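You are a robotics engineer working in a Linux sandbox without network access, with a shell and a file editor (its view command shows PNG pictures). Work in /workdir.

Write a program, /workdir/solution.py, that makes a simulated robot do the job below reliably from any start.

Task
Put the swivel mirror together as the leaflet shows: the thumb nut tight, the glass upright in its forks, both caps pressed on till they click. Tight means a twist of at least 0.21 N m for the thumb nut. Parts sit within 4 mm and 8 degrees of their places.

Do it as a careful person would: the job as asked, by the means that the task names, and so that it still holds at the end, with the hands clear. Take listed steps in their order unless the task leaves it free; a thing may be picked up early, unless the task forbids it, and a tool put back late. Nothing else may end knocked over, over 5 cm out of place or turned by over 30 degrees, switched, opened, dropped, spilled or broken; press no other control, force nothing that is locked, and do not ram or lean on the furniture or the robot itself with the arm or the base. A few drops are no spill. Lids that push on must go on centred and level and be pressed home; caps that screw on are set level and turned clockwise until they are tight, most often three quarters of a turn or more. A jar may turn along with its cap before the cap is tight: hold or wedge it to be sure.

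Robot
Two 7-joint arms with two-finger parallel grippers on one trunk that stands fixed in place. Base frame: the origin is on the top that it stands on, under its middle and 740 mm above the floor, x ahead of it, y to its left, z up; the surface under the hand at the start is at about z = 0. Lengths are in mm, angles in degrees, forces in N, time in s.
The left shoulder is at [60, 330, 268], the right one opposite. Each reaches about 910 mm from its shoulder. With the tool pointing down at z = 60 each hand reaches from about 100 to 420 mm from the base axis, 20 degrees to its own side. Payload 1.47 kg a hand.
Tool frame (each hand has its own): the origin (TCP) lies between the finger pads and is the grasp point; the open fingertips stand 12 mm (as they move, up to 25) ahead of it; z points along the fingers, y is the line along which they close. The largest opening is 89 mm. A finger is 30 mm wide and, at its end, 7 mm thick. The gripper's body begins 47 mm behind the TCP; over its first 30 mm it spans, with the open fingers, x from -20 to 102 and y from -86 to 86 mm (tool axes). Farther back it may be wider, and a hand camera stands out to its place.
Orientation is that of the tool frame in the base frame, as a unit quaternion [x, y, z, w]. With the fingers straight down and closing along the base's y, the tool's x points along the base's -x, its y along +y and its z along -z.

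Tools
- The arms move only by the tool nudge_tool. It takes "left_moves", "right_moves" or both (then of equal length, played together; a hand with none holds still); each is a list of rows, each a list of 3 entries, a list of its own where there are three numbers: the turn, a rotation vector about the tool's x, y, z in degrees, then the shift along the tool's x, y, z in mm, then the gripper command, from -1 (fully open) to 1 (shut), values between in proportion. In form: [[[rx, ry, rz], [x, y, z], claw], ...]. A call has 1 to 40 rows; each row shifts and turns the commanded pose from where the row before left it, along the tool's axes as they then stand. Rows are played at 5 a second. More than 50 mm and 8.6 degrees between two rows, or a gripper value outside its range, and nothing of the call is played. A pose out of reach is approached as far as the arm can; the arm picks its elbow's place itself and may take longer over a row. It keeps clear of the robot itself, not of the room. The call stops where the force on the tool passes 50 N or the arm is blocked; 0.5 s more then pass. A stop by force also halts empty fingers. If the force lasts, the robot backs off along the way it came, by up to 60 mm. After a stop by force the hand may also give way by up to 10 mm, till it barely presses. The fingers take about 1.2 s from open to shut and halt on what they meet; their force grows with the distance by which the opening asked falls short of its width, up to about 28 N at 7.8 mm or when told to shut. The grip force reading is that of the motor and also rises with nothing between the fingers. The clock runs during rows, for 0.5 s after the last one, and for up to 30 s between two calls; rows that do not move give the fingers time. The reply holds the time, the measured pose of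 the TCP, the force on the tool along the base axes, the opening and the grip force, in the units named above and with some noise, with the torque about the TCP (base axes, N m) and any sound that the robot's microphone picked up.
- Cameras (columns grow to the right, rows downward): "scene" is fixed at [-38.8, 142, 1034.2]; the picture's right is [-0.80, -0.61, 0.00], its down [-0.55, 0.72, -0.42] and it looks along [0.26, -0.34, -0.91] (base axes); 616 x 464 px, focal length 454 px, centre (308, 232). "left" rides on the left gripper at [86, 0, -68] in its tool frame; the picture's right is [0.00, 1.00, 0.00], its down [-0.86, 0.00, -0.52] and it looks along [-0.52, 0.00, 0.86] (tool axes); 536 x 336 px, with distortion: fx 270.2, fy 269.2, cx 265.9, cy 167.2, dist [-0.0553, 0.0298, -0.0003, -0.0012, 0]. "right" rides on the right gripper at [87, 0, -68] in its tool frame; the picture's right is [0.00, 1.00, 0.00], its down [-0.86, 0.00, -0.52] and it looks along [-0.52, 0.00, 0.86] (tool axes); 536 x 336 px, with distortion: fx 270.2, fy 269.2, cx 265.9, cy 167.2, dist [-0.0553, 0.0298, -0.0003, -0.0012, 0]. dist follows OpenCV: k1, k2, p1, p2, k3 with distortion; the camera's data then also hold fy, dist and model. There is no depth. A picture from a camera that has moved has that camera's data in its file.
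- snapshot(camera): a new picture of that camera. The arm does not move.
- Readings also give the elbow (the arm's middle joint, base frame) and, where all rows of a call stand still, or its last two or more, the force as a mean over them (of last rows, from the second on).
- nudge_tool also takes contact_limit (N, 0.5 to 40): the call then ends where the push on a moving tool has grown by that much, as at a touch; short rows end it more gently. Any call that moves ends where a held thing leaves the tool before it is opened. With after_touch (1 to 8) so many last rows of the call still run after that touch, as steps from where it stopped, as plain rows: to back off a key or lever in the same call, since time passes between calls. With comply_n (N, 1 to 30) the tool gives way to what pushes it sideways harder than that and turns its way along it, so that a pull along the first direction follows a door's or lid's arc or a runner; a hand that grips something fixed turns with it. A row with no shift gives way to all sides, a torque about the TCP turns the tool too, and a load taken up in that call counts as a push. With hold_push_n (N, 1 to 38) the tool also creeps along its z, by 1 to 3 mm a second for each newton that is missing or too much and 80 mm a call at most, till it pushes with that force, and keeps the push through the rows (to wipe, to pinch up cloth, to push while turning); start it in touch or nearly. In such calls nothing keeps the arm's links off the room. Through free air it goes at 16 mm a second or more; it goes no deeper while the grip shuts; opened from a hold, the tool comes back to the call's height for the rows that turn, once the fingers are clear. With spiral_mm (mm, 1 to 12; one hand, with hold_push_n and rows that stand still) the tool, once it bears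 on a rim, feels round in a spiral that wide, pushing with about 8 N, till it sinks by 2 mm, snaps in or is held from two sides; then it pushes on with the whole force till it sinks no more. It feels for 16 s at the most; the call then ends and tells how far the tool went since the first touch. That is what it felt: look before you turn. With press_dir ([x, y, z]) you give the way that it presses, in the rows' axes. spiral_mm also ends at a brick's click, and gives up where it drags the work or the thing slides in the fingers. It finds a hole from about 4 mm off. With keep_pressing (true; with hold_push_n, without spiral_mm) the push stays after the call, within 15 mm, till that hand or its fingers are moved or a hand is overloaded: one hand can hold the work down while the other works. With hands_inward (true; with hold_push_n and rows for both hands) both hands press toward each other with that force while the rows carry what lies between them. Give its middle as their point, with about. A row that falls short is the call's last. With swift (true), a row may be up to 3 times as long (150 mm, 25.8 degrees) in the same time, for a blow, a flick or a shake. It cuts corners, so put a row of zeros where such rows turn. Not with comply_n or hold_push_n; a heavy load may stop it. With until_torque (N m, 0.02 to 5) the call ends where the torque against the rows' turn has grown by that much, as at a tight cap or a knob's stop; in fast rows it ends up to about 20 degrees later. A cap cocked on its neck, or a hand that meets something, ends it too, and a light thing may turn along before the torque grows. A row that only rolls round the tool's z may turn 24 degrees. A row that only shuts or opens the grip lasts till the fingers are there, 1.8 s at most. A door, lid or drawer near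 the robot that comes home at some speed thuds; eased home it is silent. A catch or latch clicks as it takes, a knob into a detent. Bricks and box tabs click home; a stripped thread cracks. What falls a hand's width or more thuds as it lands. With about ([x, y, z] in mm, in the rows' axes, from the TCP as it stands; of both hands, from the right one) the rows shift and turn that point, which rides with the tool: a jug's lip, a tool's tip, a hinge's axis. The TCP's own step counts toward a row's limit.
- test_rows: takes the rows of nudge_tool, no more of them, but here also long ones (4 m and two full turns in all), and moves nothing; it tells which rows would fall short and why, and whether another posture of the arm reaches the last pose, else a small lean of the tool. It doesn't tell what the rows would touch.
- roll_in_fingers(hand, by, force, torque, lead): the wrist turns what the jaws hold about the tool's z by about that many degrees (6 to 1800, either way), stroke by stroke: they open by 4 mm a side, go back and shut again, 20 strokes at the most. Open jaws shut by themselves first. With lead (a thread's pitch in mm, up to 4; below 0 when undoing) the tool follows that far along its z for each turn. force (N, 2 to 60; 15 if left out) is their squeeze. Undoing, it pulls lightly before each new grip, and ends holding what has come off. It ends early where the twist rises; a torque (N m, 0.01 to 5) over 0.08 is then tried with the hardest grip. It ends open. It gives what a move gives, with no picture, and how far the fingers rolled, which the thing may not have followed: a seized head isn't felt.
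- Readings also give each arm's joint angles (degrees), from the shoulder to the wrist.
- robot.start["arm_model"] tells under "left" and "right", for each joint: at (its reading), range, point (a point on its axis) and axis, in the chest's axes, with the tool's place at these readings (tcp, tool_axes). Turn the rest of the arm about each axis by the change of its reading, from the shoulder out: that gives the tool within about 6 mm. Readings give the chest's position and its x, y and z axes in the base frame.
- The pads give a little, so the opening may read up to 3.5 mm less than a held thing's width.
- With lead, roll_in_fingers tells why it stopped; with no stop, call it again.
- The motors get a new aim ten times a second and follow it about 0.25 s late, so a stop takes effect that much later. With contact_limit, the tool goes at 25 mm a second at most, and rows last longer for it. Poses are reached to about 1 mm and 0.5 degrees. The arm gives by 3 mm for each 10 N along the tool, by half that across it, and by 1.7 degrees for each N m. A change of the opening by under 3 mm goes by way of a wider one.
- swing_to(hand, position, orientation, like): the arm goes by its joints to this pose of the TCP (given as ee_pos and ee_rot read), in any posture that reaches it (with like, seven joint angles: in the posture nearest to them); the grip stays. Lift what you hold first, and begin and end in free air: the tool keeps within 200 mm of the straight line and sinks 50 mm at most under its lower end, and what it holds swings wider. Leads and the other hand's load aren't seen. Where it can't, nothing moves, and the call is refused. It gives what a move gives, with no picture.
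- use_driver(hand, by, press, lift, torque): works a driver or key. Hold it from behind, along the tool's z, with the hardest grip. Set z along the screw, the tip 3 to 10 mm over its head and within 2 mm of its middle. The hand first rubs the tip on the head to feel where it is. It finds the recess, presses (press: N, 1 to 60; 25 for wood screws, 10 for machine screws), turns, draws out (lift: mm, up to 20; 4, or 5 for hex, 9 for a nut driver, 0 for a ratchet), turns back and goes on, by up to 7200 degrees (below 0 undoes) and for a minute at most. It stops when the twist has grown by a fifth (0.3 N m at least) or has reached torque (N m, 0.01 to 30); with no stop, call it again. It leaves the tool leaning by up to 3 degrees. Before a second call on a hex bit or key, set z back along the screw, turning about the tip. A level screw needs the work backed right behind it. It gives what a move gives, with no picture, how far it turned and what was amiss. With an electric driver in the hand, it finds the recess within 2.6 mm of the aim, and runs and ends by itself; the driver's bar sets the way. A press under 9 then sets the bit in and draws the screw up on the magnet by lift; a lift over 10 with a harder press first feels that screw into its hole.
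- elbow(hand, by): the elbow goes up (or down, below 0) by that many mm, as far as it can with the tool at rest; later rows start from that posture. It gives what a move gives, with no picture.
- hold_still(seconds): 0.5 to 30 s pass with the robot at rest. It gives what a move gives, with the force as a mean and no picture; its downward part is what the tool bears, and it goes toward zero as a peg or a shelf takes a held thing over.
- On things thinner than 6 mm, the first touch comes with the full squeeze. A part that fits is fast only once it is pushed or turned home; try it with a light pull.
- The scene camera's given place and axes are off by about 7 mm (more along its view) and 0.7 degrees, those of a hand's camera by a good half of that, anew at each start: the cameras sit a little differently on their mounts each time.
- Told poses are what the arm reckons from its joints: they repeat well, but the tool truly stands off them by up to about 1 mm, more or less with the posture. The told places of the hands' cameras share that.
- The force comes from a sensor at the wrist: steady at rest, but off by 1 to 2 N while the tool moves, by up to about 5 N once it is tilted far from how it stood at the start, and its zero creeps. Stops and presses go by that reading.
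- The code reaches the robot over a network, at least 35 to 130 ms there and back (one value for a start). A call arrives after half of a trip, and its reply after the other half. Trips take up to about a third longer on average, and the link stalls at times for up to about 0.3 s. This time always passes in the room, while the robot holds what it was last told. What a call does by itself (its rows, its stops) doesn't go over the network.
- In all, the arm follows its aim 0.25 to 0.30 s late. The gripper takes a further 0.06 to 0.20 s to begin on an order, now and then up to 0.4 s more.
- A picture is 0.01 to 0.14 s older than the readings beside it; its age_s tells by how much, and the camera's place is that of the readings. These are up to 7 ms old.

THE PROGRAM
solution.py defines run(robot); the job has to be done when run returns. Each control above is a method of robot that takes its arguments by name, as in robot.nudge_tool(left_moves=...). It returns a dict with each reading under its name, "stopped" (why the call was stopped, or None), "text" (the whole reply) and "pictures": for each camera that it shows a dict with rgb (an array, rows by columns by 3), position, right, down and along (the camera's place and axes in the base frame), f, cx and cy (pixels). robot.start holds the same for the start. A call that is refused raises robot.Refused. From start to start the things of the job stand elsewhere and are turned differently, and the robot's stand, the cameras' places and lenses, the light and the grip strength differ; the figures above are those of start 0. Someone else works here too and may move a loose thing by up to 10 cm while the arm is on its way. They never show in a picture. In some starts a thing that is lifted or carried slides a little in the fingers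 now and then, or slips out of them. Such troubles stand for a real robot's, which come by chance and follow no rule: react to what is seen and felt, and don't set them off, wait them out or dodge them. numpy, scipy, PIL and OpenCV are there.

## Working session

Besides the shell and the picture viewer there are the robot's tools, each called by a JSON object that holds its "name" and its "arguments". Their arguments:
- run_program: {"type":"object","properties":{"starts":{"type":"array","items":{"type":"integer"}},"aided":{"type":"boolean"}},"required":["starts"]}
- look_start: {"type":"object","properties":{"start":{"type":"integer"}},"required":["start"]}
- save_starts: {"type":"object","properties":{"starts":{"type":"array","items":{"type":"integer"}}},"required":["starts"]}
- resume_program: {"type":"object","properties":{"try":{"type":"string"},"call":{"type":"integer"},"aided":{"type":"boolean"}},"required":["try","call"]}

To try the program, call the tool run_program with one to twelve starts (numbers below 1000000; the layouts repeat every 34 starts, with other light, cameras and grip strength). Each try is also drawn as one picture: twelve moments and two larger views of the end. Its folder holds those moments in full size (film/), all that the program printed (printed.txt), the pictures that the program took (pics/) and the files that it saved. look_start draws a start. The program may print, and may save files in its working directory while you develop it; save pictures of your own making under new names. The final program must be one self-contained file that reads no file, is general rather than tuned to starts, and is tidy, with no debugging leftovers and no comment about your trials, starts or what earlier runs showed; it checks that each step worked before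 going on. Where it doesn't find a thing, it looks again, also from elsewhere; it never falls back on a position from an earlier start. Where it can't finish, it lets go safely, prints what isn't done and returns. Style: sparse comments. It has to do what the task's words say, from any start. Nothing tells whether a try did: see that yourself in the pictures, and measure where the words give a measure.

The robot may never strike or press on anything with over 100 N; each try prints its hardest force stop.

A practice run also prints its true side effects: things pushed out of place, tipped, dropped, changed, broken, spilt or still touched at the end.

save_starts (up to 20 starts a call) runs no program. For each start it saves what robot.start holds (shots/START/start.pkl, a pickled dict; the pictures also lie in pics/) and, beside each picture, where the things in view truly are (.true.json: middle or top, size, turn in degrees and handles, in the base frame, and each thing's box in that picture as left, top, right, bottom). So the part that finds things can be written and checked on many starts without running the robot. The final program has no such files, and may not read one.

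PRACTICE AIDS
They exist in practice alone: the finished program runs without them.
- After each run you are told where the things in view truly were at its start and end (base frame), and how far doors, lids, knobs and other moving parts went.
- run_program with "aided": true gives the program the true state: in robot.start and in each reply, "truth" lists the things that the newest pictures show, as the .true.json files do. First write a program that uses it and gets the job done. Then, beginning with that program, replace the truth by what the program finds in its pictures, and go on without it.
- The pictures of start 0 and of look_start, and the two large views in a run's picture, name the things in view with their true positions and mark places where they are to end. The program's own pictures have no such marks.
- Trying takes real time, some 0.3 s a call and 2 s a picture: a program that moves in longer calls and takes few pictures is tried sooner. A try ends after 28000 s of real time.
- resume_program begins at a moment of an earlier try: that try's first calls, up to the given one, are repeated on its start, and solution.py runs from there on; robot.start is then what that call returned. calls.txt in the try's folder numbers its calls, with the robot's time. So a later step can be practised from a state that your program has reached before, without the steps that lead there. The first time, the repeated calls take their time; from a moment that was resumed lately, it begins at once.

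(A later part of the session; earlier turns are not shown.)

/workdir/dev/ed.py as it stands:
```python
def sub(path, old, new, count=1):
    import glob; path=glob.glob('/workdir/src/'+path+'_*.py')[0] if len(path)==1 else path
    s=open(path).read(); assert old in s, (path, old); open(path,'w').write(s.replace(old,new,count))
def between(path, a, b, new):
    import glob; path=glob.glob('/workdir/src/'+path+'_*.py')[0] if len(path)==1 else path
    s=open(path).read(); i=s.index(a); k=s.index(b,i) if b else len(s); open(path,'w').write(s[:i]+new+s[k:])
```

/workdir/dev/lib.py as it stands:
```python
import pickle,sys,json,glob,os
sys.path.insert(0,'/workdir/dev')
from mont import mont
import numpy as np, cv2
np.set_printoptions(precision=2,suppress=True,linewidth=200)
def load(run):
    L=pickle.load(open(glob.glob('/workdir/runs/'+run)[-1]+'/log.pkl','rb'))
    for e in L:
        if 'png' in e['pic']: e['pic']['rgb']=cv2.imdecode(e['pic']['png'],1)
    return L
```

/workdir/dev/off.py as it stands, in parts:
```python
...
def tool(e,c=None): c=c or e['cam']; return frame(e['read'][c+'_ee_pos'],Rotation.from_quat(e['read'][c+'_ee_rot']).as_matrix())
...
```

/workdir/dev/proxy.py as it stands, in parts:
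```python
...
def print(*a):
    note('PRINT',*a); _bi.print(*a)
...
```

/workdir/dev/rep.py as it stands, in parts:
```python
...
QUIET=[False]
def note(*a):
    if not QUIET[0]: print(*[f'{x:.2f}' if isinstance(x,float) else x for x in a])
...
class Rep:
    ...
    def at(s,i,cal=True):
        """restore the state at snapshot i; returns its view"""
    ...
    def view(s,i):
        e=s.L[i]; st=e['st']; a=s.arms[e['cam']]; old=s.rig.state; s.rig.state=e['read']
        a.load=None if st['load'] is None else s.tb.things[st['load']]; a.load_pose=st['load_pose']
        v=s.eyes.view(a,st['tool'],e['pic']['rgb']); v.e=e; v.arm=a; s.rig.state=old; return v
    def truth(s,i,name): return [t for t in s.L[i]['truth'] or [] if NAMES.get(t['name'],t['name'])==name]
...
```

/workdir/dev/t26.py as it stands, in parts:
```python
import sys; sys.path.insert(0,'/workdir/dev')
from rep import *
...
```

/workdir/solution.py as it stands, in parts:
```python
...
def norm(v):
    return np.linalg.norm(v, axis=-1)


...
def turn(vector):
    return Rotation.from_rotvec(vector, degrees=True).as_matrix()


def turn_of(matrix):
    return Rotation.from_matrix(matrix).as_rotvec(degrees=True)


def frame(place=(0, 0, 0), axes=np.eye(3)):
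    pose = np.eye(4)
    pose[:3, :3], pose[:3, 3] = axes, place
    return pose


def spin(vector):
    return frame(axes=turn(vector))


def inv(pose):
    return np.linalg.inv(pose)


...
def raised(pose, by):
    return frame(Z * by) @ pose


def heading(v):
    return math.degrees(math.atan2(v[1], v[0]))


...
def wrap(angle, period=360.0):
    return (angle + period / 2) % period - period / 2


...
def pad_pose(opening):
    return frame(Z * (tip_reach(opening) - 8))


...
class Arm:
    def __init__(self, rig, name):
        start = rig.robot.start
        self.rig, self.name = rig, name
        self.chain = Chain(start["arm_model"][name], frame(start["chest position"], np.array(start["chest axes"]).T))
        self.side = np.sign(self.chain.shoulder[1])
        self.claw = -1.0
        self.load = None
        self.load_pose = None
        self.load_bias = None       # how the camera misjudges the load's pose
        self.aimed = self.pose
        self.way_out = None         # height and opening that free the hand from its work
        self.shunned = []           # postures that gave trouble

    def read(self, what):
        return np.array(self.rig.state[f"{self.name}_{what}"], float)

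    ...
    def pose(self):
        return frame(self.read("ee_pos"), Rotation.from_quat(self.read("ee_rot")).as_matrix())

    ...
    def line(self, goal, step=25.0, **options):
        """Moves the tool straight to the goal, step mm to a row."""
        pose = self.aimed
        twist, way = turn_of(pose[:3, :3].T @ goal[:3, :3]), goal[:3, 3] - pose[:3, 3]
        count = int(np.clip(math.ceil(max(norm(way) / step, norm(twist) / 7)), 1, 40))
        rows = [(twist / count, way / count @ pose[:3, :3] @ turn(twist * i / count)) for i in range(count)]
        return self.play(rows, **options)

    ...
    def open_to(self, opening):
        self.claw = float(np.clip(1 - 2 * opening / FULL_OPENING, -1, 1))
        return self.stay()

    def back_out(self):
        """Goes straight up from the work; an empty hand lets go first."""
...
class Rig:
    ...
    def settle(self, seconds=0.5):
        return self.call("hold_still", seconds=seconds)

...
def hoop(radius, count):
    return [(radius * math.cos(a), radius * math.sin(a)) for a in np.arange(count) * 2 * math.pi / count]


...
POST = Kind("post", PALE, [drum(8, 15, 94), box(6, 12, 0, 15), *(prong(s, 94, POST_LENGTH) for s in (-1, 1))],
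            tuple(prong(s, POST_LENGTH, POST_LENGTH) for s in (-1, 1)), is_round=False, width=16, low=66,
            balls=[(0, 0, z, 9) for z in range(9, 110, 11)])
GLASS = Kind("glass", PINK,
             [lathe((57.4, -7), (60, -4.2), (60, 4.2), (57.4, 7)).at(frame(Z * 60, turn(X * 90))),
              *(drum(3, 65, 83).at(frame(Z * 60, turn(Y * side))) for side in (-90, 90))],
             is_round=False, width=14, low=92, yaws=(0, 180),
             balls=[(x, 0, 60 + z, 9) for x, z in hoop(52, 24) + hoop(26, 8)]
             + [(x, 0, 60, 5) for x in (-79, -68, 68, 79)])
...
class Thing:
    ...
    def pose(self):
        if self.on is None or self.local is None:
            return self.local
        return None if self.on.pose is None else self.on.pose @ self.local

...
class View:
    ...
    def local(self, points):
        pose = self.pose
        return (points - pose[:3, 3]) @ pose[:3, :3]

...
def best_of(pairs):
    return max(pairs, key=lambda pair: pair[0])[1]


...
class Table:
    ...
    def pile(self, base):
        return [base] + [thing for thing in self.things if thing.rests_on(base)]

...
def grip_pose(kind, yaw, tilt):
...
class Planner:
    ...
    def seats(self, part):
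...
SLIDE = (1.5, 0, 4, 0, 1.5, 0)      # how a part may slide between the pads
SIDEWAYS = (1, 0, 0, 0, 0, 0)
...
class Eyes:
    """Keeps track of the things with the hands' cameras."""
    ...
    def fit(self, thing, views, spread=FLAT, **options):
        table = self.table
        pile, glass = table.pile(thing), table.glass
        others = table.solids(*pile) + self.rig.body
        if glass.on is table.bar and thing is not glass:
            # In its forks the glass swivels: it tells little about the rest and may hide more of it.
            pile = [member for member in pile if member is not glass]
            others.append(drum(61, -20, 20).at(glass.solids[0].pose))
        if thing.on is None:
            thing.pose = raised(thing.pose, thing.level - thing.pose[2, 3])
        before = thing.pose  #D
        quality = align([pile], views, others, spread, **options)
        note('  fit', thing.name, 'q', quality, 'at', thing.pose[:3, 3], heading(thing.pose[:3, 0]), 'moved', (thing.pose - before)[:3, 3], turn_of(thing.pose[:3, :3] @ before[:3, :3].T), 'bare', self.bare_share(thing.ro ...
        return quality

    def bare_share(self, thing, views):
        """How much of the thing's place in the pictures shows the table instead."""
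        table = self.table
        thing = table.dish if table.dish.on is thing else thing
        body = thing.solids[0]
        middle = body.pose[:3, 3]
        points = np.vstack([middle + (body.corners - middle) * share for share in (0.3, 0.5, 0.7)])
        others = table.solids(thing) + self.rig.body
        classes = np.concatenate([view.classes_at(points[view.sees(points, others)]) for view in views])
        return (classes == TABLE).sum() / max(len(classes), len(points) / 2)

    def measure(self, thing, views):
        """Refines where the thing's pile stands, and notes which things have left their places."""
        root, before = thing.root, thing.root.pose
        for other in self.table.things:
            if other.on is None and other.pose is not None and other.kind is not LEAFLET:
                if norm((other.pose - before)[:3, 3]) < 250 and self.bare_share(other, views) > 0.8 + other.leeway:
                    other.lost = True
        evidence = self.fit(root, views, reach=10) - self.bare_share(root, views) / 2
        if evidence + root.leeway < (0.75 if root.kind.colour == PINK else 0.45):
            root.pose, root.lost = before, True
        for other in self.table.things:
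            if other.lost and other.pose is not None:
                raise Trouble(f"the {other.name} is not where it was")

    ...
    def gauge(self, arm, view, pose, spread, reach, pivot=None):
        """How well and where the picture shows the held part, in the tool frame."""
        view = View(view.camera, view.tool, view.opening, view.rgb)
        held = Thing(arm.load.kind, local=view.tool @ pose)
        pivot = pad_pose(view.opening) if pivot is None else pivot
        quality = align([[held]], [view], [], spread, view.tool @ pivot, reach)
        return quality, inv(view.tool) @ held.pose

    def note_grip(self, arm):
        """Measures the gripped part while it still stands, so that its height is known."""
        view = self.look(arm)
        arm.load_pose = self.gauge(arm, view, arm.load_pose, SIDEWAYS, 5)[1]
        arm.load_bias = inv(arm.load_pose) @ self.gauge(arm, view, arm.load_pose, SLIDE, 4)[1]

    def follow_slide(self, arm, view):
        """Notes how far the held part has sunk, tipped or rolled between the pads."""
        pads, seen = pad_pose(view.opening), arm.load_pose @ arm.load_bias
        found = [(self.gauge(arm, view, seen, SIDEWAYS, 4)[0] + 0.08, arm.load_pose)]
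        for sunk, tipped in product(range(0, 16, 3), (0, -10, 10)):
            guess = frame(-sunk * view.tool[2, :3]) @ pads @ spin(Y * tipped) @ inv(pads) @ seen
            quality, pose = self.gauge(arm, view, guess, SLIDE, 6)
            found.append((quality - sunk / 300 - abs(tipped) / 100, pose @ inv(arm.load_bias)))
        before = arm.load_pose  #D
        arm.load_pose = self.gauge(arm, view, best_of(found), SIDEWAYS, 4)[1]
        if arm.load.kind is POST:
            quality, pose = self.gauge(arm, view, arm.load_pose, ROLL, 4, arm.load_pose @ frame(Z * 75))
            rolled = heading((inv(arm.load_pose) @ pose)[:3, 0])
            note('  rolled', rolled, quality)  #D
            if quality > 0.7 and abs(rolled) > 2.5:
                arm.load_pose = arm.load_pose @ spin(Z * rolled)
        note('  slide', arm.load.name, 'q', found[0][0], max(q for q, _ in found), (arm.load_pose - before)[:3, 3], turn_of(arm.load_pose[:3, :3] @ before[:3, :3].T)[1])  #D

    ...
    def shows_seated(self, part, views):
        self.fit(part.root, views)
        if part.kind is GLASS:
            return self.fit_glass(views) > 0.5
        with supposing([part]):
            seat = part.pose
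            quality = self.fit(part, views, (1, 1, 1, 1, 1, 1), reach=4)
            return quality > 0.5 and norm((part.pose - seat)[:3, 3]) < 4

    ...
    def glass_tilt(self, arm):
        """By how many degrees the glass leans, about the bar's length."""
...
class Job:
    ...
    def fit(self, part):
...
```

```bash
cd /workdir && cat > /tmp/e.py <<'E'
import sys; sys.path.insert(0,'/workdir/dev')
from ed import *
sub('c','''        self.load_bias = None       # how the camera misjudges the load's pose
''','''        self.first_seen = None      # the load's pose as the camera saw it before the lift
        self.load_bias = None       # how the camera misjudges that pose
''')
sub('h','''        arm.load_bias = inv(arm.load_pose) @ self.gauge(arm, view, arm.load_pose, SLIDE, 4)[1]
''','''        arm.first_seen = self.gauge(arm, view, arm.load_pose, SLIDE, 4)[1]
        arm.load_bias = inv(arm.load_pose) @ arm.first_seen
''')
between('h','        pads, seen = pad_pose(view.opening), arm.load_pose @ arm.load_bias','            quality, pose = self.gauge(arm, view, guess, SLIDE, 6)','''        kind, pads = arm.load.kind, pad_pose(view.opening)
        found = [(self.gauge(arm, view, arm.load_pose @ arm.load_bias, SIDEWAYS, 4)[0] + 0.08, arm.load_pose)]
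        for sunk, tipped in product(np.arange(0, max(kind.height - kind.low - 5, 16), 3), (0, -10, 10)):
            guess = frame(-sunk * view.tool[2, :3]) @ pads @ spin(Y * tipped) @ inv(pads) @ arm.first_seen
''')
sub('h','        if arm.load.kind is POST:\n            quality, pose = self.gauge','        if kind is POST:\n            quality, pose = self.gauge')
sub('h','''    def bare_share(self''','''    def track(self, thing, views):
        """Refits a thing that may have been nudged."""
        before, found = thing.pose, []
        yaws = (-6, 0, 6) if self.table.bar.root is thing or not thing.kind.is_round else (0,)
        nudges = [(0, 0, 0, 3), (0, 0, 0, 10)] + [(x, y, yaw, 6) for x, y in [(0, 0), *hoop(8, 6)] for yaw in yaws]
        for x, y, yaw, reach in nudges:
            if len(found) < 2 or max(quality for quality, _ in found) < 0.75:
                thing.pose = frame(before[:3, 3] + (x, y, 0), turn(Z * yaw) @ before[:3, :3])
                found.append((self.fit(thing, views, reach=reach) - 0.05 * (len(found) > 1), thing.pose))
        thing.pose = best_of(found)
        note('  track', thing.name, *[q for q, _ in found[:2]], max(q for q, _ in found), 'at', thing.pose[:3, 3], heading(thing.pose[:3, 0]), 'moved', (thing.pose - before)[:3, 3], heading((inv(before) @ thing.pose)[:3, 0]), 'bare', self.bare_share(thing, views))  #D
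        return max(quality for quality, _ in found)

    def bare_share(self''')
sub('h',"evidence = self.fit(root, views, reach=10) -","evidence = self.track(root, views) -")
sub('h',"        self.fit(part.root, views)\n","        self.track(part.root, views)\n")
sub('h',"        note('  fit', thing.name, 'q'","        thing.on and note('  fit', thing.name, 'q'")
sub('h',", 'bare', self.bare_share(thing.root, views))  #D",")  #D")
sub('d','width=14, low=92','width=14, low=84')
E
python3 /tmp/e.py; cat > dev/mkstate.py <<'E'
# usage: mkstate.py RUN SNAP -> python code that restores a Job's state
import sys; sys.path.insert(0,'/workdir/dev')
from rep import *
r=Rep(sys.argv[1]); r.at(int(sys.argv[2])); tb=r.tb
L=lambda a: None if a is None else a.tolist()
print('\n\ndef restore(robot):\n    j=Job(robot); tb=j.table')
print('    for t,(on,local,lost) in zip(tb.things,%r):'%[(None if t.on is None else tb.things.index(t.on),L(t.local),t.lost) for t in tb.things])
print('        t.on=None if on is None else tb.things[on]; t.local=None if local is None else np.array(local); t.lost=lost')
print('    for a,(m,c) in zip(j.rig.arms,%r): j.eyes.cameras[a].mount=np.array(m); j.eyes.cameras[a].table=np.array(c)'%[(L(c.mount),L(c.table)) for c in r.eyes.cameras.values()])
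print('    for a,m in zip(j.rig.arms,%r): j.eyes.cameras[a].told=np.array(m); a.claw=1-2*a.opening/89'%[L(c.told) for c in r.eyes.cameras.values()])
print('    return j')
E
OMP_NUM_THREADS=1 python3 dev/mkstate.py 019_start125 61 > /tmp/state.py; cat > dev/glass.py <<'E'


def run(robot):
    j=restore(robot); arm=j.rig.arms[1]; glass=j.table.glass
    upright=j.planner.seats(glass)[0]
    grip=min([grip_pose(GLASS,y,0) for y in (0,180)],key=lambda g:norm(turn_of((inv(arm.pose)@upright.pose@g)[:3,:3])))
    def watch(tag,waits=(0,3,10)):
        o=[]
        for w in waits:
            if w: j.rig.settle(w)
            try: o.append(j.eyes.glass_tilt(arm))
            except Trouble: o.append(99)
        print(tag,np.round(o,1)); return o[-1]
    tilt=watch('start',(0,))
    def pinch():
        arm.way_out=arm.pose[2,3],70
        arm.line(upright.pose@grip,5,contact_limit=4)
        for opening in (46,38,30,22,0): arm.open_to(opening)
    def tip(angles):
        pins,p=raised(upright.pose,60),upright.pose@grip
        for a in angles: arm.line(pins@spin(X*a)@inv(pins)@p)
    for mode,angles in [('direct',[]),('cage',[]),('cage',[2]),('cage',[4]),('cage',[6]),('cage',[9]),('cage',[]),('cage',[8,13]),('cage',[12,18]),('cage',[]),('cage',[-3]),('cage',[-6]),('cage',[-7,-14]),('direct',[]),('cage',[-9]),('direct',[]),('cage',[9]),('direct',[])]:
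        pinch(); tip(angles)
        if mode=='cage':
            arm.open_to(17.5); j.rig.settle(1.5)
        arm.back_out()
        tilt=watch(f'{mode} {angles}')
E
cat src/[a-i]_*.py /tmp/state.py dev/glass.py dev/proxy.py > solution.py; python3 -m py_compile solution.py; sed -n '349,351p' runs/019_start125/calls.txt | cut -c1-100
```

```text
349 584.9 s nudge_tool
350 591.5 s hold_still
351 592.6 s hold_still
```

{"name": "resume_program", "arguments": {"try": "019_start125", "call": 350, "aided": true}}

```text
start 125: the program ran to its end; ended at 592 s after 0 calls; force stops 0; side effects: none; picture: runs/020_start125/film.png
truly, at the start (base frame, mm): mirror foot middle [407.0, -80.0, 62.0], turned -173.0 degrees; trinket dish middle [181.0, 17.0, 9.0], turned -86.0 degrees; stem sleeve middle [153.0, -81.0, 30.0], turned 98.0 degrees; cross bar middle [387.0, -234.0, 8.0], turned -176.0 degrees; fork post middle [216.0, -214.0, 61.0], turned -119.0 degrees; fork post middle [185.0, -270.0, 61.0], turned -119.0 degrees; round mirror middle [399.0, -389.0, 64.0], turned -95.0 degrees; thumb nut middle [400.0, 196.0, 8.0], turned 155.0 degrees; post cap middle [506.0, -310.0, 11.0], turned 129.0 degrees; post cap middle [342.0, -599.0, 11.0], turned -24.0 degrees; leaflet middle [669.0, -29.0, 133.0], turned -85.0 degrees; mirror holder middle [399.0, -389.0, 15.0], turned -95.0 degrees; post holder middle [200.0, -242.0, 9.0], turned -119.0 degrees; clipboard middle [630.0, -630.0, 9.0], turned -96.0 degrees
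truly, at the end (base frame, mm): mirror foot middle [408.0, -81.0, 62.0], turned -173.0 degrees; trinket dish middle [407.0, -82.0, 27.0], turned 144.0 degrees; stem sleeve middle [407.0, -81.0, 66.0], turned 52.0 degrees; cross bar middle [407.0, -81.0, 104.0], turned -161.0 degrees; fork post middle [338.0, -106.0, 154.0], turned 19.0 degrees; fork post middle [477.0, -57.0, 154.0], turned 20.0 degrees; round mirror middle [407.0, -81.0, 194.0], turned 19.0 degrees; thumb nut middle [408.0, -81.0, 119.0], turned -67.0 degrees; post cap middle [477.0, -57.0, 214.0], turned 141.0 degrees; post cap middle [338.0, -106.0, 214.0], turned -144.0 degrees; leaflet middle [669.0, -29.0, 133.0], turned -85.0 degrees; post holder middle [200.0, -242.0, 9.0], turned -119.0 degrees; mirror holder middle [398.0, -389.0, 15.0], turned -95.0 degrees
CRASH ^
  File "solution.py", line 2072, in run
    j=restore(robot); arm=j.rig.arms[1]; glass=j.table.glass
  File "solution.py", line 2063, in restore
    j=Job(robot); tb=j.table
  File "solution.py", line 1767, in __init__
    self.eyes, self.planner = Eyes(self.rig, self.table), Planner(self.rig, self.table)
                              ~~~~^^^^^^^^^^^^^^^^^^^^^^
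  File "solution.py", line 1494, in __init__
    self.cameras = {arm: Camera(rig.robot.start["pictures"][arm.name], arm.pose) for arm in rig.arms}
                                ~~~~~~~~~~~~~~~~~~~~~~~~~~~^^^^^^^^^^
KeyError: 'left'
```

```bash
cd /workdir && sed -i "s|def restore(robot):\\\\n    j=Job|def restore(robot):\\\\n    robot.start=dict(robot.start,pictures={h:robot._r.snapshot(camera=h)[\"pictures\"][h] for h in HANDS})\\\\n    j=Job|" dev/mkstate.py && OMP_NUM_THREADS=1 python3 dev/mkstate.py 019_start125 61 > /tmp/state.py; head -5 /tmp/state.py | cut -c1-150; cat src/[a-i]_*.py /tmp/state.py dev/glass.py dev/proxy.py > solution.py; python3 -m py_compile solution.py
```

```text
def restore(robot):
    robot.start=dict(robot.start,pictures={h:robot._r.snapshot(camera=h)["pictures"][h] for h in HANDS})
    j=Job(robot); tb=j.table
```

{"name": "resume_program", "arguments": {"try": "019_start125", "call": 350, "aided": true}}

```text
start 125: the program ran to its end; ended at 1234 s after 334 calls; force stops 0; side effects: none; picture: runs/021_start125/film.png
truly, at the start (base frame, mm): mirror foot middle [407.0, -80.0, 62.0], turned -173.0 degrees; trinket dish middle [181.0, 17.0, 9.0], turned -86.0 degrees; stem sleeve middle [153.0, -81.0, 30.0], turned 98.0 degrees; cross bar middle [387.0, -234.0, 8.0], turned -176.0 degrees; fork post middle [216.0, -214.0, 61.0], turned -119.0 degrees; fork post middle [185.0, -270.0, 61.0], turned -119.0 degrees; round mirror middle [399.0, -389.0, 64.0], turned -95.0 degrees; thumb nut middle [400.0, 196.0, 8.0], turned 155.0 degrees; post cap middle [506.0, -310.0, 11.0], turned 129.0 degrees; post cap middle [342.0, -599.0, 11.0], turned -24.0 degrees; leaflet middle [669.0, -29.0, 133.0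], turned -85.0 degrees; mirror holder middle [399.0, -389.0, 15.0], turned -95.0 degrees; post holder middle [200.0, -242.0, 9.0], turned -119.0 degrees; clipboard middle [630.0, -630.0, 9.0], turned -96.0 degrees
truly, at the end (base frame, mm): mirror foot middle [408.0, -81.0, 62.0], turned -173.0 degrees; trinket dish middle [407.0, -82.0, 27.0], turned 144.0 degrees; stem sleeve middle [407.0, -81.0, 66.0], turned 52.0 degrees; cross bar middle [407.0, -81.0, 104.0], turned -161.0 degrees; fork post middle [338.0, -106.0, 154.0], turned 19.0 degrees; fork post middle [477.0, -57.0, 154.0], turned 19.0 degrees; round mirror middle [409.0, -81.0, 194.0], turned 19.0 degrees; thumb nut middle [408.0, -81.0, 119.0], turned -67.0 degrees; post cap middle [478.0, -57.0, 214.0], turned 140.0 degrees; post cap middle [338.0, -106.0, 214.0], turned -144.0 degrees; leaflet middle [669.0, -29.0, 133.0], turned -85.0 degrees; post holder middle [200.0, -242.0, 9.0], turned -119.0 degrees; mirror holder middle [398.0, -389.0, 15.0], turned -95.0 degrees
start [-8.7]
direct [] [-8.4 -8.4 -8.4]
cage [] [-8.7 -8.7 -8.7]
cage [2] [0.7 0.7 0.7]
cage [4] [4.  3.8 3.8]
cage [6] [8.3 8.3 8.3]
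cage [9] [8.6 8.7 8.9]
cage [] [9.6 9.5 9.5]
cage [8, 13] [11.9 12.  12.1]
cage [12, 18] [15.9 15.7 15.7]
cage [] [9.5 9.5 9.5]
cage [-3] [-2.5 -2.4 -2.5]
cage [-6] [-9.  -8.9 -8.9]
cage [-7, -14] [-10.1 -10.  -10. ]
direct [] [-8.9 -8.9 -8.9]
cage [-9] [-8.9 -8.9 -8.9]
direct [] [-0.6 -0.6 -0.6]
cage [9] [9.2 9.2 9.2]
direct [] [-0.2 -0.1 -0.1]
```

```bash
cd /workdir && python3 - <<'E'
s=open('dev/glass.py').read()
i=s.index("    for mode,angles in")
s=s[:i]+'''    def do(mode,angles):
        pinch(); tip(angles)
        if mode=='cage':
            arm.open_to(17.5); j.rig.settle(1.0)
        arm.back_out()
        return j.eyes.glass_tilt(arm)
    rg=np.random.default_rng(1); res={}
    for k in range(32):
        if abs(tilt)<6: tilt=do('direct',np.array([.5,1])*rg.choice([-15,-12,-9,9,12,15]))
        mode,angles=[('cage',[2]),('direct',[2]),('cage',[2,4,2,0]),('cage',[3,6,4,1.5])][k%4]
        new=do(mode,np.array(angles)*-np.sign(tilt))
        res.setdefault(f'{mode}{angles}',[]).append('%.0f>%.1f'%(tilt,new)); tilt=new
    for k,v in res.items(): print(k,*v)
'''
open('dev/glass.py','w').write(s)
E
cat src/[a-i]_*.py /tmp/state.py dev/glass.py dev/proxy.py > solution.py; python3 -m py_compile solution.py
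cat > dev/t27.py <<'E'
# offline test of Eyes.track on recorded looks at the stand
from rep import *
import rep, collections
rep.QUIET[0]=True
rg=np.random.default_rng(0); S=collections.defaultdict(list)
for d in sorted(glob.glob('runs/'+sys.argv[1])):
    r=Rep(d[5:]); tb=r.tb
    for i in range(9,len(r.L)):
        tag=r.L[i]['tag'].split()[1]; T=r.truth(i,'foot')
        if tag not in('deliver/measure_seat','deliver/confirm') or not T: continue
        V=[r.at(i)]
        if norm(V[0].tool[:2,3]-tb.foot.pose[:2,3])>130: continue
        if i+1<len(r.L) and 'measure_seat/peer' in r.L[i+1]['tag']: V.append(r.view(i+1))
        p0=tb.foot.pose; B=r.truth(i,'cross bar')
        for push in (0,1):
            tb.foot.pose=p0@frame(turn(Z*rg.uniform(0,360))@X*10*push,turn(Z*rg.choice([-6,6])*push))
            t0=time.time(); q=r.eyes.track(tb.foot,V); e=norm(tb.foot.pose[:2,3]-T[0]['centre'][:2])
            y=wrap(heading(tb.bar.pose[:3,0])-B[0]['yaw'],180) if B and tb.nut.on is tb.foot and tb.nut.local[2,3]<113 else 0
            S[push].append((q,e,abs(y),time.time()-t0))
            if e>2.8 or abs(y)>1.6 or q<.6: print(d[5:],i,tag,V[0].arm.load and V[0].arm.load.name,len(tb.pile(tb.foot)),push,'q %.2f e %.1f yaw %.1f'%(q,e,y),flush=True)
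for k,v in S.items(): print(k,len(v),np.percentile(v,[2,50,98],axis=0).round(2).tolist())
E
OMP_NUM_THREADS=1 nohup python3 dev/t27.py "019_*" > /tmp/t27.txt 2>&1 &
```

```text
(no output)
```

{"name": "resume_program", "arguments": {"try": "019_start125", "call": 350}}

```text
start 125: the program ran to its end; ended at 1558 s after 728 calls; force stops 0; side effects: none; picture: runs/022_start125/film.png
truly, at the start (base frame, mm): mirror foot middle [407.0, -80.0, 62.0], turned -173.0 degrees; trinket dish middle [181.0, 17.0, 9.0], turned -86.0 degrees; stem sleeve middle [153.0, -81.0, 30.0], turned 98.0 degrees; cross bar middle [387.0, -234.0, 8.0], turned -176.0 degrees; fork post middle [216.0, -214.0, 61.0], turned -119.0 degrees; fork post middle [185.0, -270.0, 61.0], turned -119.0 degrees; round mirror middle [399.0, -389.0, 64.0], turned -95.0 degrees; thumb nut middle [400.0, 196.0, 8.0], turned 155.0 degrees; post cap middle [506.0, -310.0, 11.0], turned 129.0 degrees; post cap middle [342.0, -599.0, 11.0], turned -24.0 degrees; leaflet middle [669.0, -29.0, 133.0], turned -85.0 degrees; mirror holder middle [399.0, -389.0, 15.0], turned -95.0 degrees; post holder middle [200.0, -242.0, 9.0], turned -119.0 degrees; clipboard middle [630.0, -630.0, 9.0], turned -96.0 degrees
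truly, at the end (base frame, mm): mirror foot middle [408.0, -81.0, 62.0], turned -173.0 degrees; trinket dish middle [407.0, -81.0, 27.0], turned 144.0 degrees; stem sleeve middle [407.0, -81.0, 66.0], turned 52.0 degrees; cross bar middle [407.0, -81.0, 104.0], turned -161.0 degrees; fork post middle [337.0, -105.0, 154.0], turned 19.0 degrees; fork post middle [477.0, -57.0, 154.0], turned 19.0 degrees; round mirror middle [408.0, -81.0, 194.0], turned 19.0 degrees; thumb nut middle [408.0, -81.0, 119.0], turned -67.0 degrees; post cap middle [477.0, -57.0, 214.0], turned 140.0 degrees; post cap middle [337.0, -105.0, 214.0], turned -145.0 degrees; leaflet middle [669.0, -29.0, 133.0], turned -85.0 degrees; post holder middle [200.0, -242.0, 9.0], turned -119.0 degrees; mirror holder middle [398.0, -389.0, 15.0], turned -95.0 degrees
start [-8.7]
cage[2] -9>9.4 9>-2.2 9>-2.0 12>-2.2 -9>9.5 -9>2.6 -8>2.0 -6>0.8
direct[2] 9>-3.6 14>-1.8 11>-2.3 -9>9.2 10>-2.7 -9>2.0 -9>3.1 10>-7.9
cage[2, 4, 2, 0] -9>-0.1 -9>0.5 14>-0.3 9>0.5 -12>-0.5 9>0.9 -9>0.5 -8>-0.2
cage[3, 6, 4, 1.5] 9>-2.1 -9>9.2 -8>11.5 14>-2.5 9>-4.8 9>-8.2 12>-6.3 10>-2.1
```

```bash
cat /tmp/t27.txt
```

```text
019_start127 24 deliver/confirm None 4 1 q 0.58 e 7.2 yaw 0.0
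019_start128 43 deliver/confirm None 7 1 q 0.35 e 5.1 yaw 2.6
019_start128 77 deliver/confirm None 8 1 q 0.60 e 1.8 yaw -3.2
019_start129 49 deliver/confirm None 8 1 q 0.60 e 1.3 yaw -1.1
019_start130 49 deliver/confirm None 8 1 q 0.59 e 1.9 yaw -1.8
019_start131 42 deliver/measure_seat post 5 1 q 0.43 e 16.4 yaw 0.2
019_start131 53 deliver/measure_seat glass 7 1 q 0.63 e 0.4 yaw 2.2
019_start133 12 deliver/measure_seat dish 1 0 q 0.86 e 11.3 yaw 0.0
019_start133 12 deliver/measure_seat dish 1 1 q 0.86 e 11.3 yaw 0.0
019_start133 14 deliver/measure_seat dish 1 0 q 0.93 e 3.3 yaw 0.0
019_start133 14 deliver/measure_seat dish 1 1 q 0.39 e 10.5 yaw 0.0
019_start133 36 deliver/measure_seat thumb nut 4 1 q 0.59 e 0.6 yaw 0.0
0 212 [[0.72, 0.17, 0.0, 0.07], [0.88, 0.87, 0.07, 0.31], [0.95, 2.39, 0.83, 3.32]]
1 212 [[0.59, 0.18, 0.0, 0.07], [0.84, 0.87, 0.08, 0.6], [0.94, 4.54, 1.32, 7.3]]
```

```bash
cd /workdir && wc -l src/* && cat src/i_job.py
```

```text
   149 src/a_geom.py
   124 src/b_arm.py
   345 src/c_move.py
   130 src/d_parts.py
   205 src/e_view.py
   277 src/f_table.py
   251 src/g_plan.py
   273 src/h_eyes.py
   305 src/i_job.py
  2059 total
# ---------------------------------------------------------------- the job

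NUT_SEAT = 112.0
SNUG, TIGHT = 0.12, 0.35        # N m: the nut has met the bar; it is tight with a margin
SUNK = 10.0                     # a part this near its seat has passed the mouth
UPRIGHT = 4.5


class Job:
    def __init__(self, robot):
        self.rig = Rig(robot)
        self.table = Table(self.rig.body)
        self.eyes, self.planner = Eyes(self.rig, self.table), Planner(self.rig, self.table)
        self.origin = self.goal = None      # where the held part comes from and is to go
        self.misses = 0                     # how often it has failed to go in
        self.steps = [("find the parts", self.eyes.survey)]
        for part in self.table.parts:
            self.steps.append((f"fit the {part.name}", partial(self.fit, part)))
            if part.kind is NUT:
                self.steps.append(("tighten the thumb nut", self.tighten))
        self.steps.append(("set the glass upright", self.straighten))

    def run(self):
        while self.steps and self.persist(self.steps[0][1]):
            note('DONE', self.steps[0][0])  #D
            self.steps.pop(0)
        self.persist(self.withdraw)
        if self.steps:
            print("Not done: " + "; ".join(name for name, _ in self.steps))
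        else:
            print("The mirror is put together.")

    def persist(self, step):
        for arm in self.rig.arms:
            arm.shunned.clear()
        for _ in range(10):
            try:
                for arm in self.rig.arms:
                    arm.back_out()
                step()
                return True
            except Trouble as trouble:
                print(trouble)
        return False

    def locate(self, *needed):
        for thing in self.table.things:
            if thing.lost and (thing in needed or thing.pose is not None):
                self.eyes.seek(thing)
            if thing.lost and thing in needed:
                raise Trouble(f"the {thing.name} is nowhere to be seen")
            if thing.lost:
                thing.pose = None

    def holder_of(self, part):
        return next((arm for arm in self.rig.arms if arm.load is part), None)

    def fit(self, part):
        foot = self.table.foot
        for _ in range(8):
            self.locate(foot, part.root)
            arm = self.holder_of(part)
            if arm is None:
                self.note_arrival(part)
                if part.root is foot:
                    return
                if part.kind is BAR and lean(part.pose[:3, 2]) < 45:
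                    self.planner.choose_bar_yaw()
                plan = self.planner.plan(part)
                if plan.pick is None:
                    part.root.lost = True
                    raise Trouble(f"the {part.name} can't be brought to its place")
                note('PLAN', part.name, plan.pick.arm.name, plan.cost, 'tilt', math.degrees(math.asin((part.pose @ plan.pick.grip)[2, 0])), 'seat', plan.seat.pose[:3, 3], 'lean', lean(part.pose[:3, 2]), lean(plan.seat.pose[:3, 2]))  #D
                arm, self.goal, self.misses = plan.pick.arm, plan.seat, 0
                self.pick(part, plan.pick)
            # A part that doesn't go in is put down and gripped anew.
            self.deliver(arm, [self.goal] if self.misses < 2 else [])
        raise Trouble(f"the {part.name} hasn't got to its place")

    def note_arrival(self, part):
        """A part that was lost may turn out to be in its place."""
        for seat in self.planner.seats(part):
            if part.on is None and norm((part.pose - seat.pose)[:3, 3]) < 3.5 and lean(part.pose[:3, 2]) < 8:
                part.on, part.pose = seat.base, frame(seat.pose[:3, 3], turn(Z * heading(part.pose[:3, 0])))

    def reach_for(self, part, reach):
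        """Brings the open fingers round the part, looking at it on the way down."""
        arm = reach.arm
        arm.open_to(reach.opening)
        arm.travel(reach.posture, self.table.solids(), PICK_LIFT)
        views = [self.eyes.look(arm)]
        self.eyes.measure(part, views)
        arm.way_out = arm.pose[2, 3], reach.opening
        for height in (25, 0):
            if arm.line(raised(part.pose @ reach.grip, height), 5, contact_limit=5)["stopped"]:
                arm.shunned.append(reach.posture)
                raise Trouble(f"the fingers met something beside the {part.name}")
            if height:
                self.eyes.measure(part, views + [self.eyes.look(arm)])

    def grip(self, part, reach):
        arm = reach.arm
        arm.open_to(0)
        if abs(arm.opening - grip_width(part.kind, reach.grip)) > 4.5:
            raise Trouble(f"the fingers shut to {arm.opening:.0f} mm, which is not the {part.name}'s width")

    def pick(self, part, reach):
        arm = reach.arm
        self.reach_for(part, reach)
        self.grip(part, reach)
        # The fingers centre and square the part, but only along the line on which they close.
        held = inv(arm.pose) @ part.pose
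        pitch = turn_of(held[:3, :3] @ reach.grip[:3, :3]) * Y
        held[1, 3] = inv(reach.grip)[1, 3]
        arm.load, arm.load_pose = part, frame(held[:3, 3], turn(pitch) @ reach.grip[:3, :3].T)
        self.origin = Seat(part.on, part.local, part.on.kind.height - part.local[2, 3] if part.on else 0, not part.on)
        part.on = part.local = None
        self.eyes.note_grip(arm)
        arm.back_out()

    def deliver(self, arm, seats):
        """Puts the held part in one of the seats, or else down somewhere, and lets go."""
        part = arm.load
        for seat in *seats, *self.planner.spots(part, arm.pose[:3, 3]), self.origin:
            reach = self.planner.delivery(arm, seat)
            if np.isfinite(reach.cost):
                break
        else:
            raise NoWay(f"there is no place in reach for the {part.name}")
        arm.travel(reach.posture, self.table.solids(), seat.lift(part.kind))
        facing = reach.grip @ arm.load_pose
        place = self.eyes.measure_seat(arm, seat) @ facing
        note('  goal', place[:3, 3])  #D
        arm.way_out = arm.pose[2, 3], reach.opening
        arm.shunned.append(reach.posture)
        if seat.base is None:
            arm.ease(raised(place, 14), [0])
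            self.lower(arm, place, 0, 3)
        else:
            self.misses += 1
            {CAP: self.press_on, NUT: self.start_nut}.get(part.kind, self.slide_in)(arm, place, seat.depth)
        arm.shunned.pop()
        arm.load, part.on, part.local = None, seat.base, seat.local
        if seat.base and part.kind is NUT:
            part.local = raised(seat.local, -THREAD_PITCH)
        if seat.loose or self.misses and seat.base is None:
            part.lose(place[:3, 3])
            arm.rise(1.5)
            arm.open_to(reach.opening)
            arm.line(arm.aimed @ frame(Z * -15), 3)
        arm.back_out()
        if seat.base and not self.eyes.confirm(arm, part):
            part.lose(place[:3, 3])
            raise Trouble(f"the {part.name} doesn't show in its place")

    def lower(self, arm, place, depth, force=4.0):
        """Lowers the part till it bears on something, slowly at the mouth and the end; tells how far is left."""
        for end, step in ((max(depth - 16, -3), 1.2), (10, 5), (-4, 1.2)):
            way = arm.above(place) - end
            if way > 4 and arm.rise(-way, step, contact_limit=force)["stopped"]:
                break
        note('  lowered', (arm.pose @ arm.load_pose - place)[:3, 3])  #D
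        return arm.above(place)

    def slide_in(self, arm, place, depth):
        arm.ease(raised(place, depth + 8))
        for width in (0, 2.5, 4, 5):
            if arm.above(place) > SUNK and self.lower(arm, place, depth) > SUNK and width:
                arm.push(4, 3, spiral_mm=width)
        note('  seated', (arm.pose @ arm.load_pose - place)[:3, 3])  #D
        if arm.above(place) > SUNK:
            raise Trouble(f"the {arm.load.name} doesn't go in")
        if arm.load.kind is DISH and not arm.resists(arm.pose[:3, 1]):
            raise Trouble("the dish went down beside the rod")

    def peck(self, arm, place, depth):
        """Tries spots round the place; yields whenever the part has sunk past the mouth."""
        for x, y in [(0, 0), *hoop(0.9, 6), *hoop(1.7, 10)]:
            arm.ease(raised(place, depth + 3) @ frame((x, y, 0)), (12, 7, 3, 0))
            if self.lower(arm, place, depth, 3) < depth - 2.2:
                yield
            arm.rise(depth + 6 - arm.above(place), 4)

    def press_on(self, arm, place, depth):
        clicks = self.rig.clicks
        for _ in self.peck(arm, place, depth):
            for force in (5, 8, 11, 15):
                if self.rig.clicks == clicks:
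                    arm.push(force, 5)
            if self.rig.clicks > clicks:
                return
        raise Trouble("the cap didn't click")

    def stroke(self, arm, end):
        """Turns the nut clockwise up to that roll, following its thread; tells whether it met resistance."""
        count = max(1, int((end - arm.roll) / 15))
        rows = [(Z * 15, Z * THREAD_PITCH * 15 / 360)] * count
        return bool(arm.play(rows, until_torque=SNUG, comply_n=1.5)["stopped"])

    def wind_back(self, arm, by):
        count = max(1, math.ceil(by / 23))
        arm.play([(Z * -by / count, Z * 0)] * count)

    def start_nut(self, arm, place, depth):
        """Sets the nut on the rod and turns it till the thread holds it."""
        solids = self.table.solids(*self.table.pile(self.table.foot))
        low, high = arm.roll_range(solids + [solid.at(frame(Z * 45)) for solid in solids])
        self.wind_back(arm, arm.roll - low)
        place = frame(place[:3, 3], turn(Z * heading((arm.pose @ arm.load_pose)[:3, 0])))
        for _ in self.peck(arm, place, depth):
            self.stroke(arm, high)
            if arm.resists(Z):
                return
            break
        raise Trouble("the thumb nut didn't take the thread")

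    def tighten(self):
        table, nut = self.table, self.table.nut
        self.locate(table.foot)
        grips = [raised(grip_pose(NUT, yaw, 0), 2.5) for yaw in NUT.yaws]
        options = [reach for arm in self.rig.arms for reach in self.planner.picks(arm, nut, grips)]
        reach = min(options, key=lambda r: r.cost + np.abs(r.posture - r.arm.posture).max() / 60)
        if not np.isfinite(reach.cost):
            raise NoWay("the thumb nut is out of reach")
        arm, reach.opening = reach.arm, NUT.width + 13
        self.reach_for(nut, reach)
        low, high = arm.roll_range(table.solids(*table.pile(table.foot)))
        self.wind_back(arm, arm.roll - low)
        snug = False
        while nut.local[2, 3] > NUT_SEAT - 4:
            idle, start = arm.read("wrist_torque")[2], heading(arm.pose[:3, 0])
            self.grip(nut, reach)
            if snug and self.twist(arm, idle):
                break
            snug = self.stroke(arm, high)
            turned = (start - heading(arm.pose[:3, 0]) + 10) % 360 - 10
            nut.local = raised(nut.local, -THREAD_PITCH * turned / 360)
            note('  stroke', turned, snug, nut.local[2, 3])  #D
            centre = arm.pose[:2, 3]
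            arm.open_to(reach.opening)
            # The nut has eight flats.
            flats = (arm.roll - low + 5) // 45
            self.wind_back(arm, 45 * (min(flats, 1) if snug else flats))
            arm.line(frame((*centre, (nut.pose @ reach.grip)[2, 3]), aim(heading(arm.aimed[:3, 0]))))
        else:
            raise Trouble("the thumb nut doesn't get tight")
        note('  nut ends at', nut.local[2, 3])  #D
        nut.local = frame(Z * NUT_SEAT)
        arm.back_out()
        self.eyes.find_bar([self.eyes.look(arm)])
        if not self.eyes.confirm(arm, nut):
            raise Trouble("the thumb nut doesn't show down on the bar")

    def twist(self, arm, idle):
        """The last part of a turn, bearing down so that the foot doesn't turn along; tells whether it got tight."""
        arm.push(8, 5)
        wanted = np.clip(TIGHT - (arm.read("wrist_torque")[2] - idle), 0.15, 0.5)
        reply = arm.play([(Z * 1.5, Z * 0)] * 30, hold_push_n=8, until_torque=float(wanted))
        return bool(reply["stopped"])

    def straighten(self):
        """Looks at the glass and, if it leans, pinches it upright."""
        glass = self.table.glass
        self.locate(self.table.foot)
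        upright = self.planner.seats(glass)[0]
        grips = [grip_pose(GLASS, yaw, tilt) for tilt in (0, 15, 30, 42) for yaw in GLASS.yaws]
        reach = cheapest([r for arm in self.rig.arms for r in self.planner.places(arm, glass, upright, grips)])
        if not np.isfinite(reach.cost):
            raise NoWay("the glass is out of reach")
        arm = reach.arm
        arm.travel(reach.posture, self.table.solids(), PICK_LIFT)
        arm.open_to(70)
        tilt, beyond = 0.0, 3.0
        for _ in range(5):
            self.rig.settle(6)
            before, tilt = tilt, self.eyes.glass_tilt(arm)
            beyond = max(beyond + 1.5 * np.sign(before * tilt), 0)
            note('  glass tilt', tilt)  #D
            if abs(tilt) < UPRIGHT:
                return
            arm.way_out = arm.pose[2, 3], 70
            if arm.line(upright.pose @ reach.grip, 5, contact_limit=4)["stopped"]:
                raise Trouble("the fingers met the glass")
            for opening in (*range(62, 10, -8), 0):
                arm.open_to(opening)
            # Its pins roll to one side of their slots; tipping it the other way makes them slip to the middle.
            pins, pinch = raised(upright.pose, 60), arm.aimed
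            for angle in np.array([1, 2, 3, 2, 1, 0]) / 3 * beyond * -np.sign(tilt):
                arm.line(pins @ spin(X * angle) @ inv(pins) @ pinch)
            arm.back_out()
        raise Trouble("the glass doesn't stay upright")

    def withdraw(self):
        """Puts back what a hand still holds, and lifts the hands clear."""
        for arm in self.rig.arms:
            if arm.load is not None:
                self.deliver(arm, [self.origin])
            goal, reached = arm.chain.solve(raised(arm.pose, 60), arm.posture)
            if reached[0] and arm.pose[2, 3] < 340:
                with suppress(NoWay):
                    arm.travel(goal[0], self.table.solids())


def run(robot):
    Job(robot).run()
```

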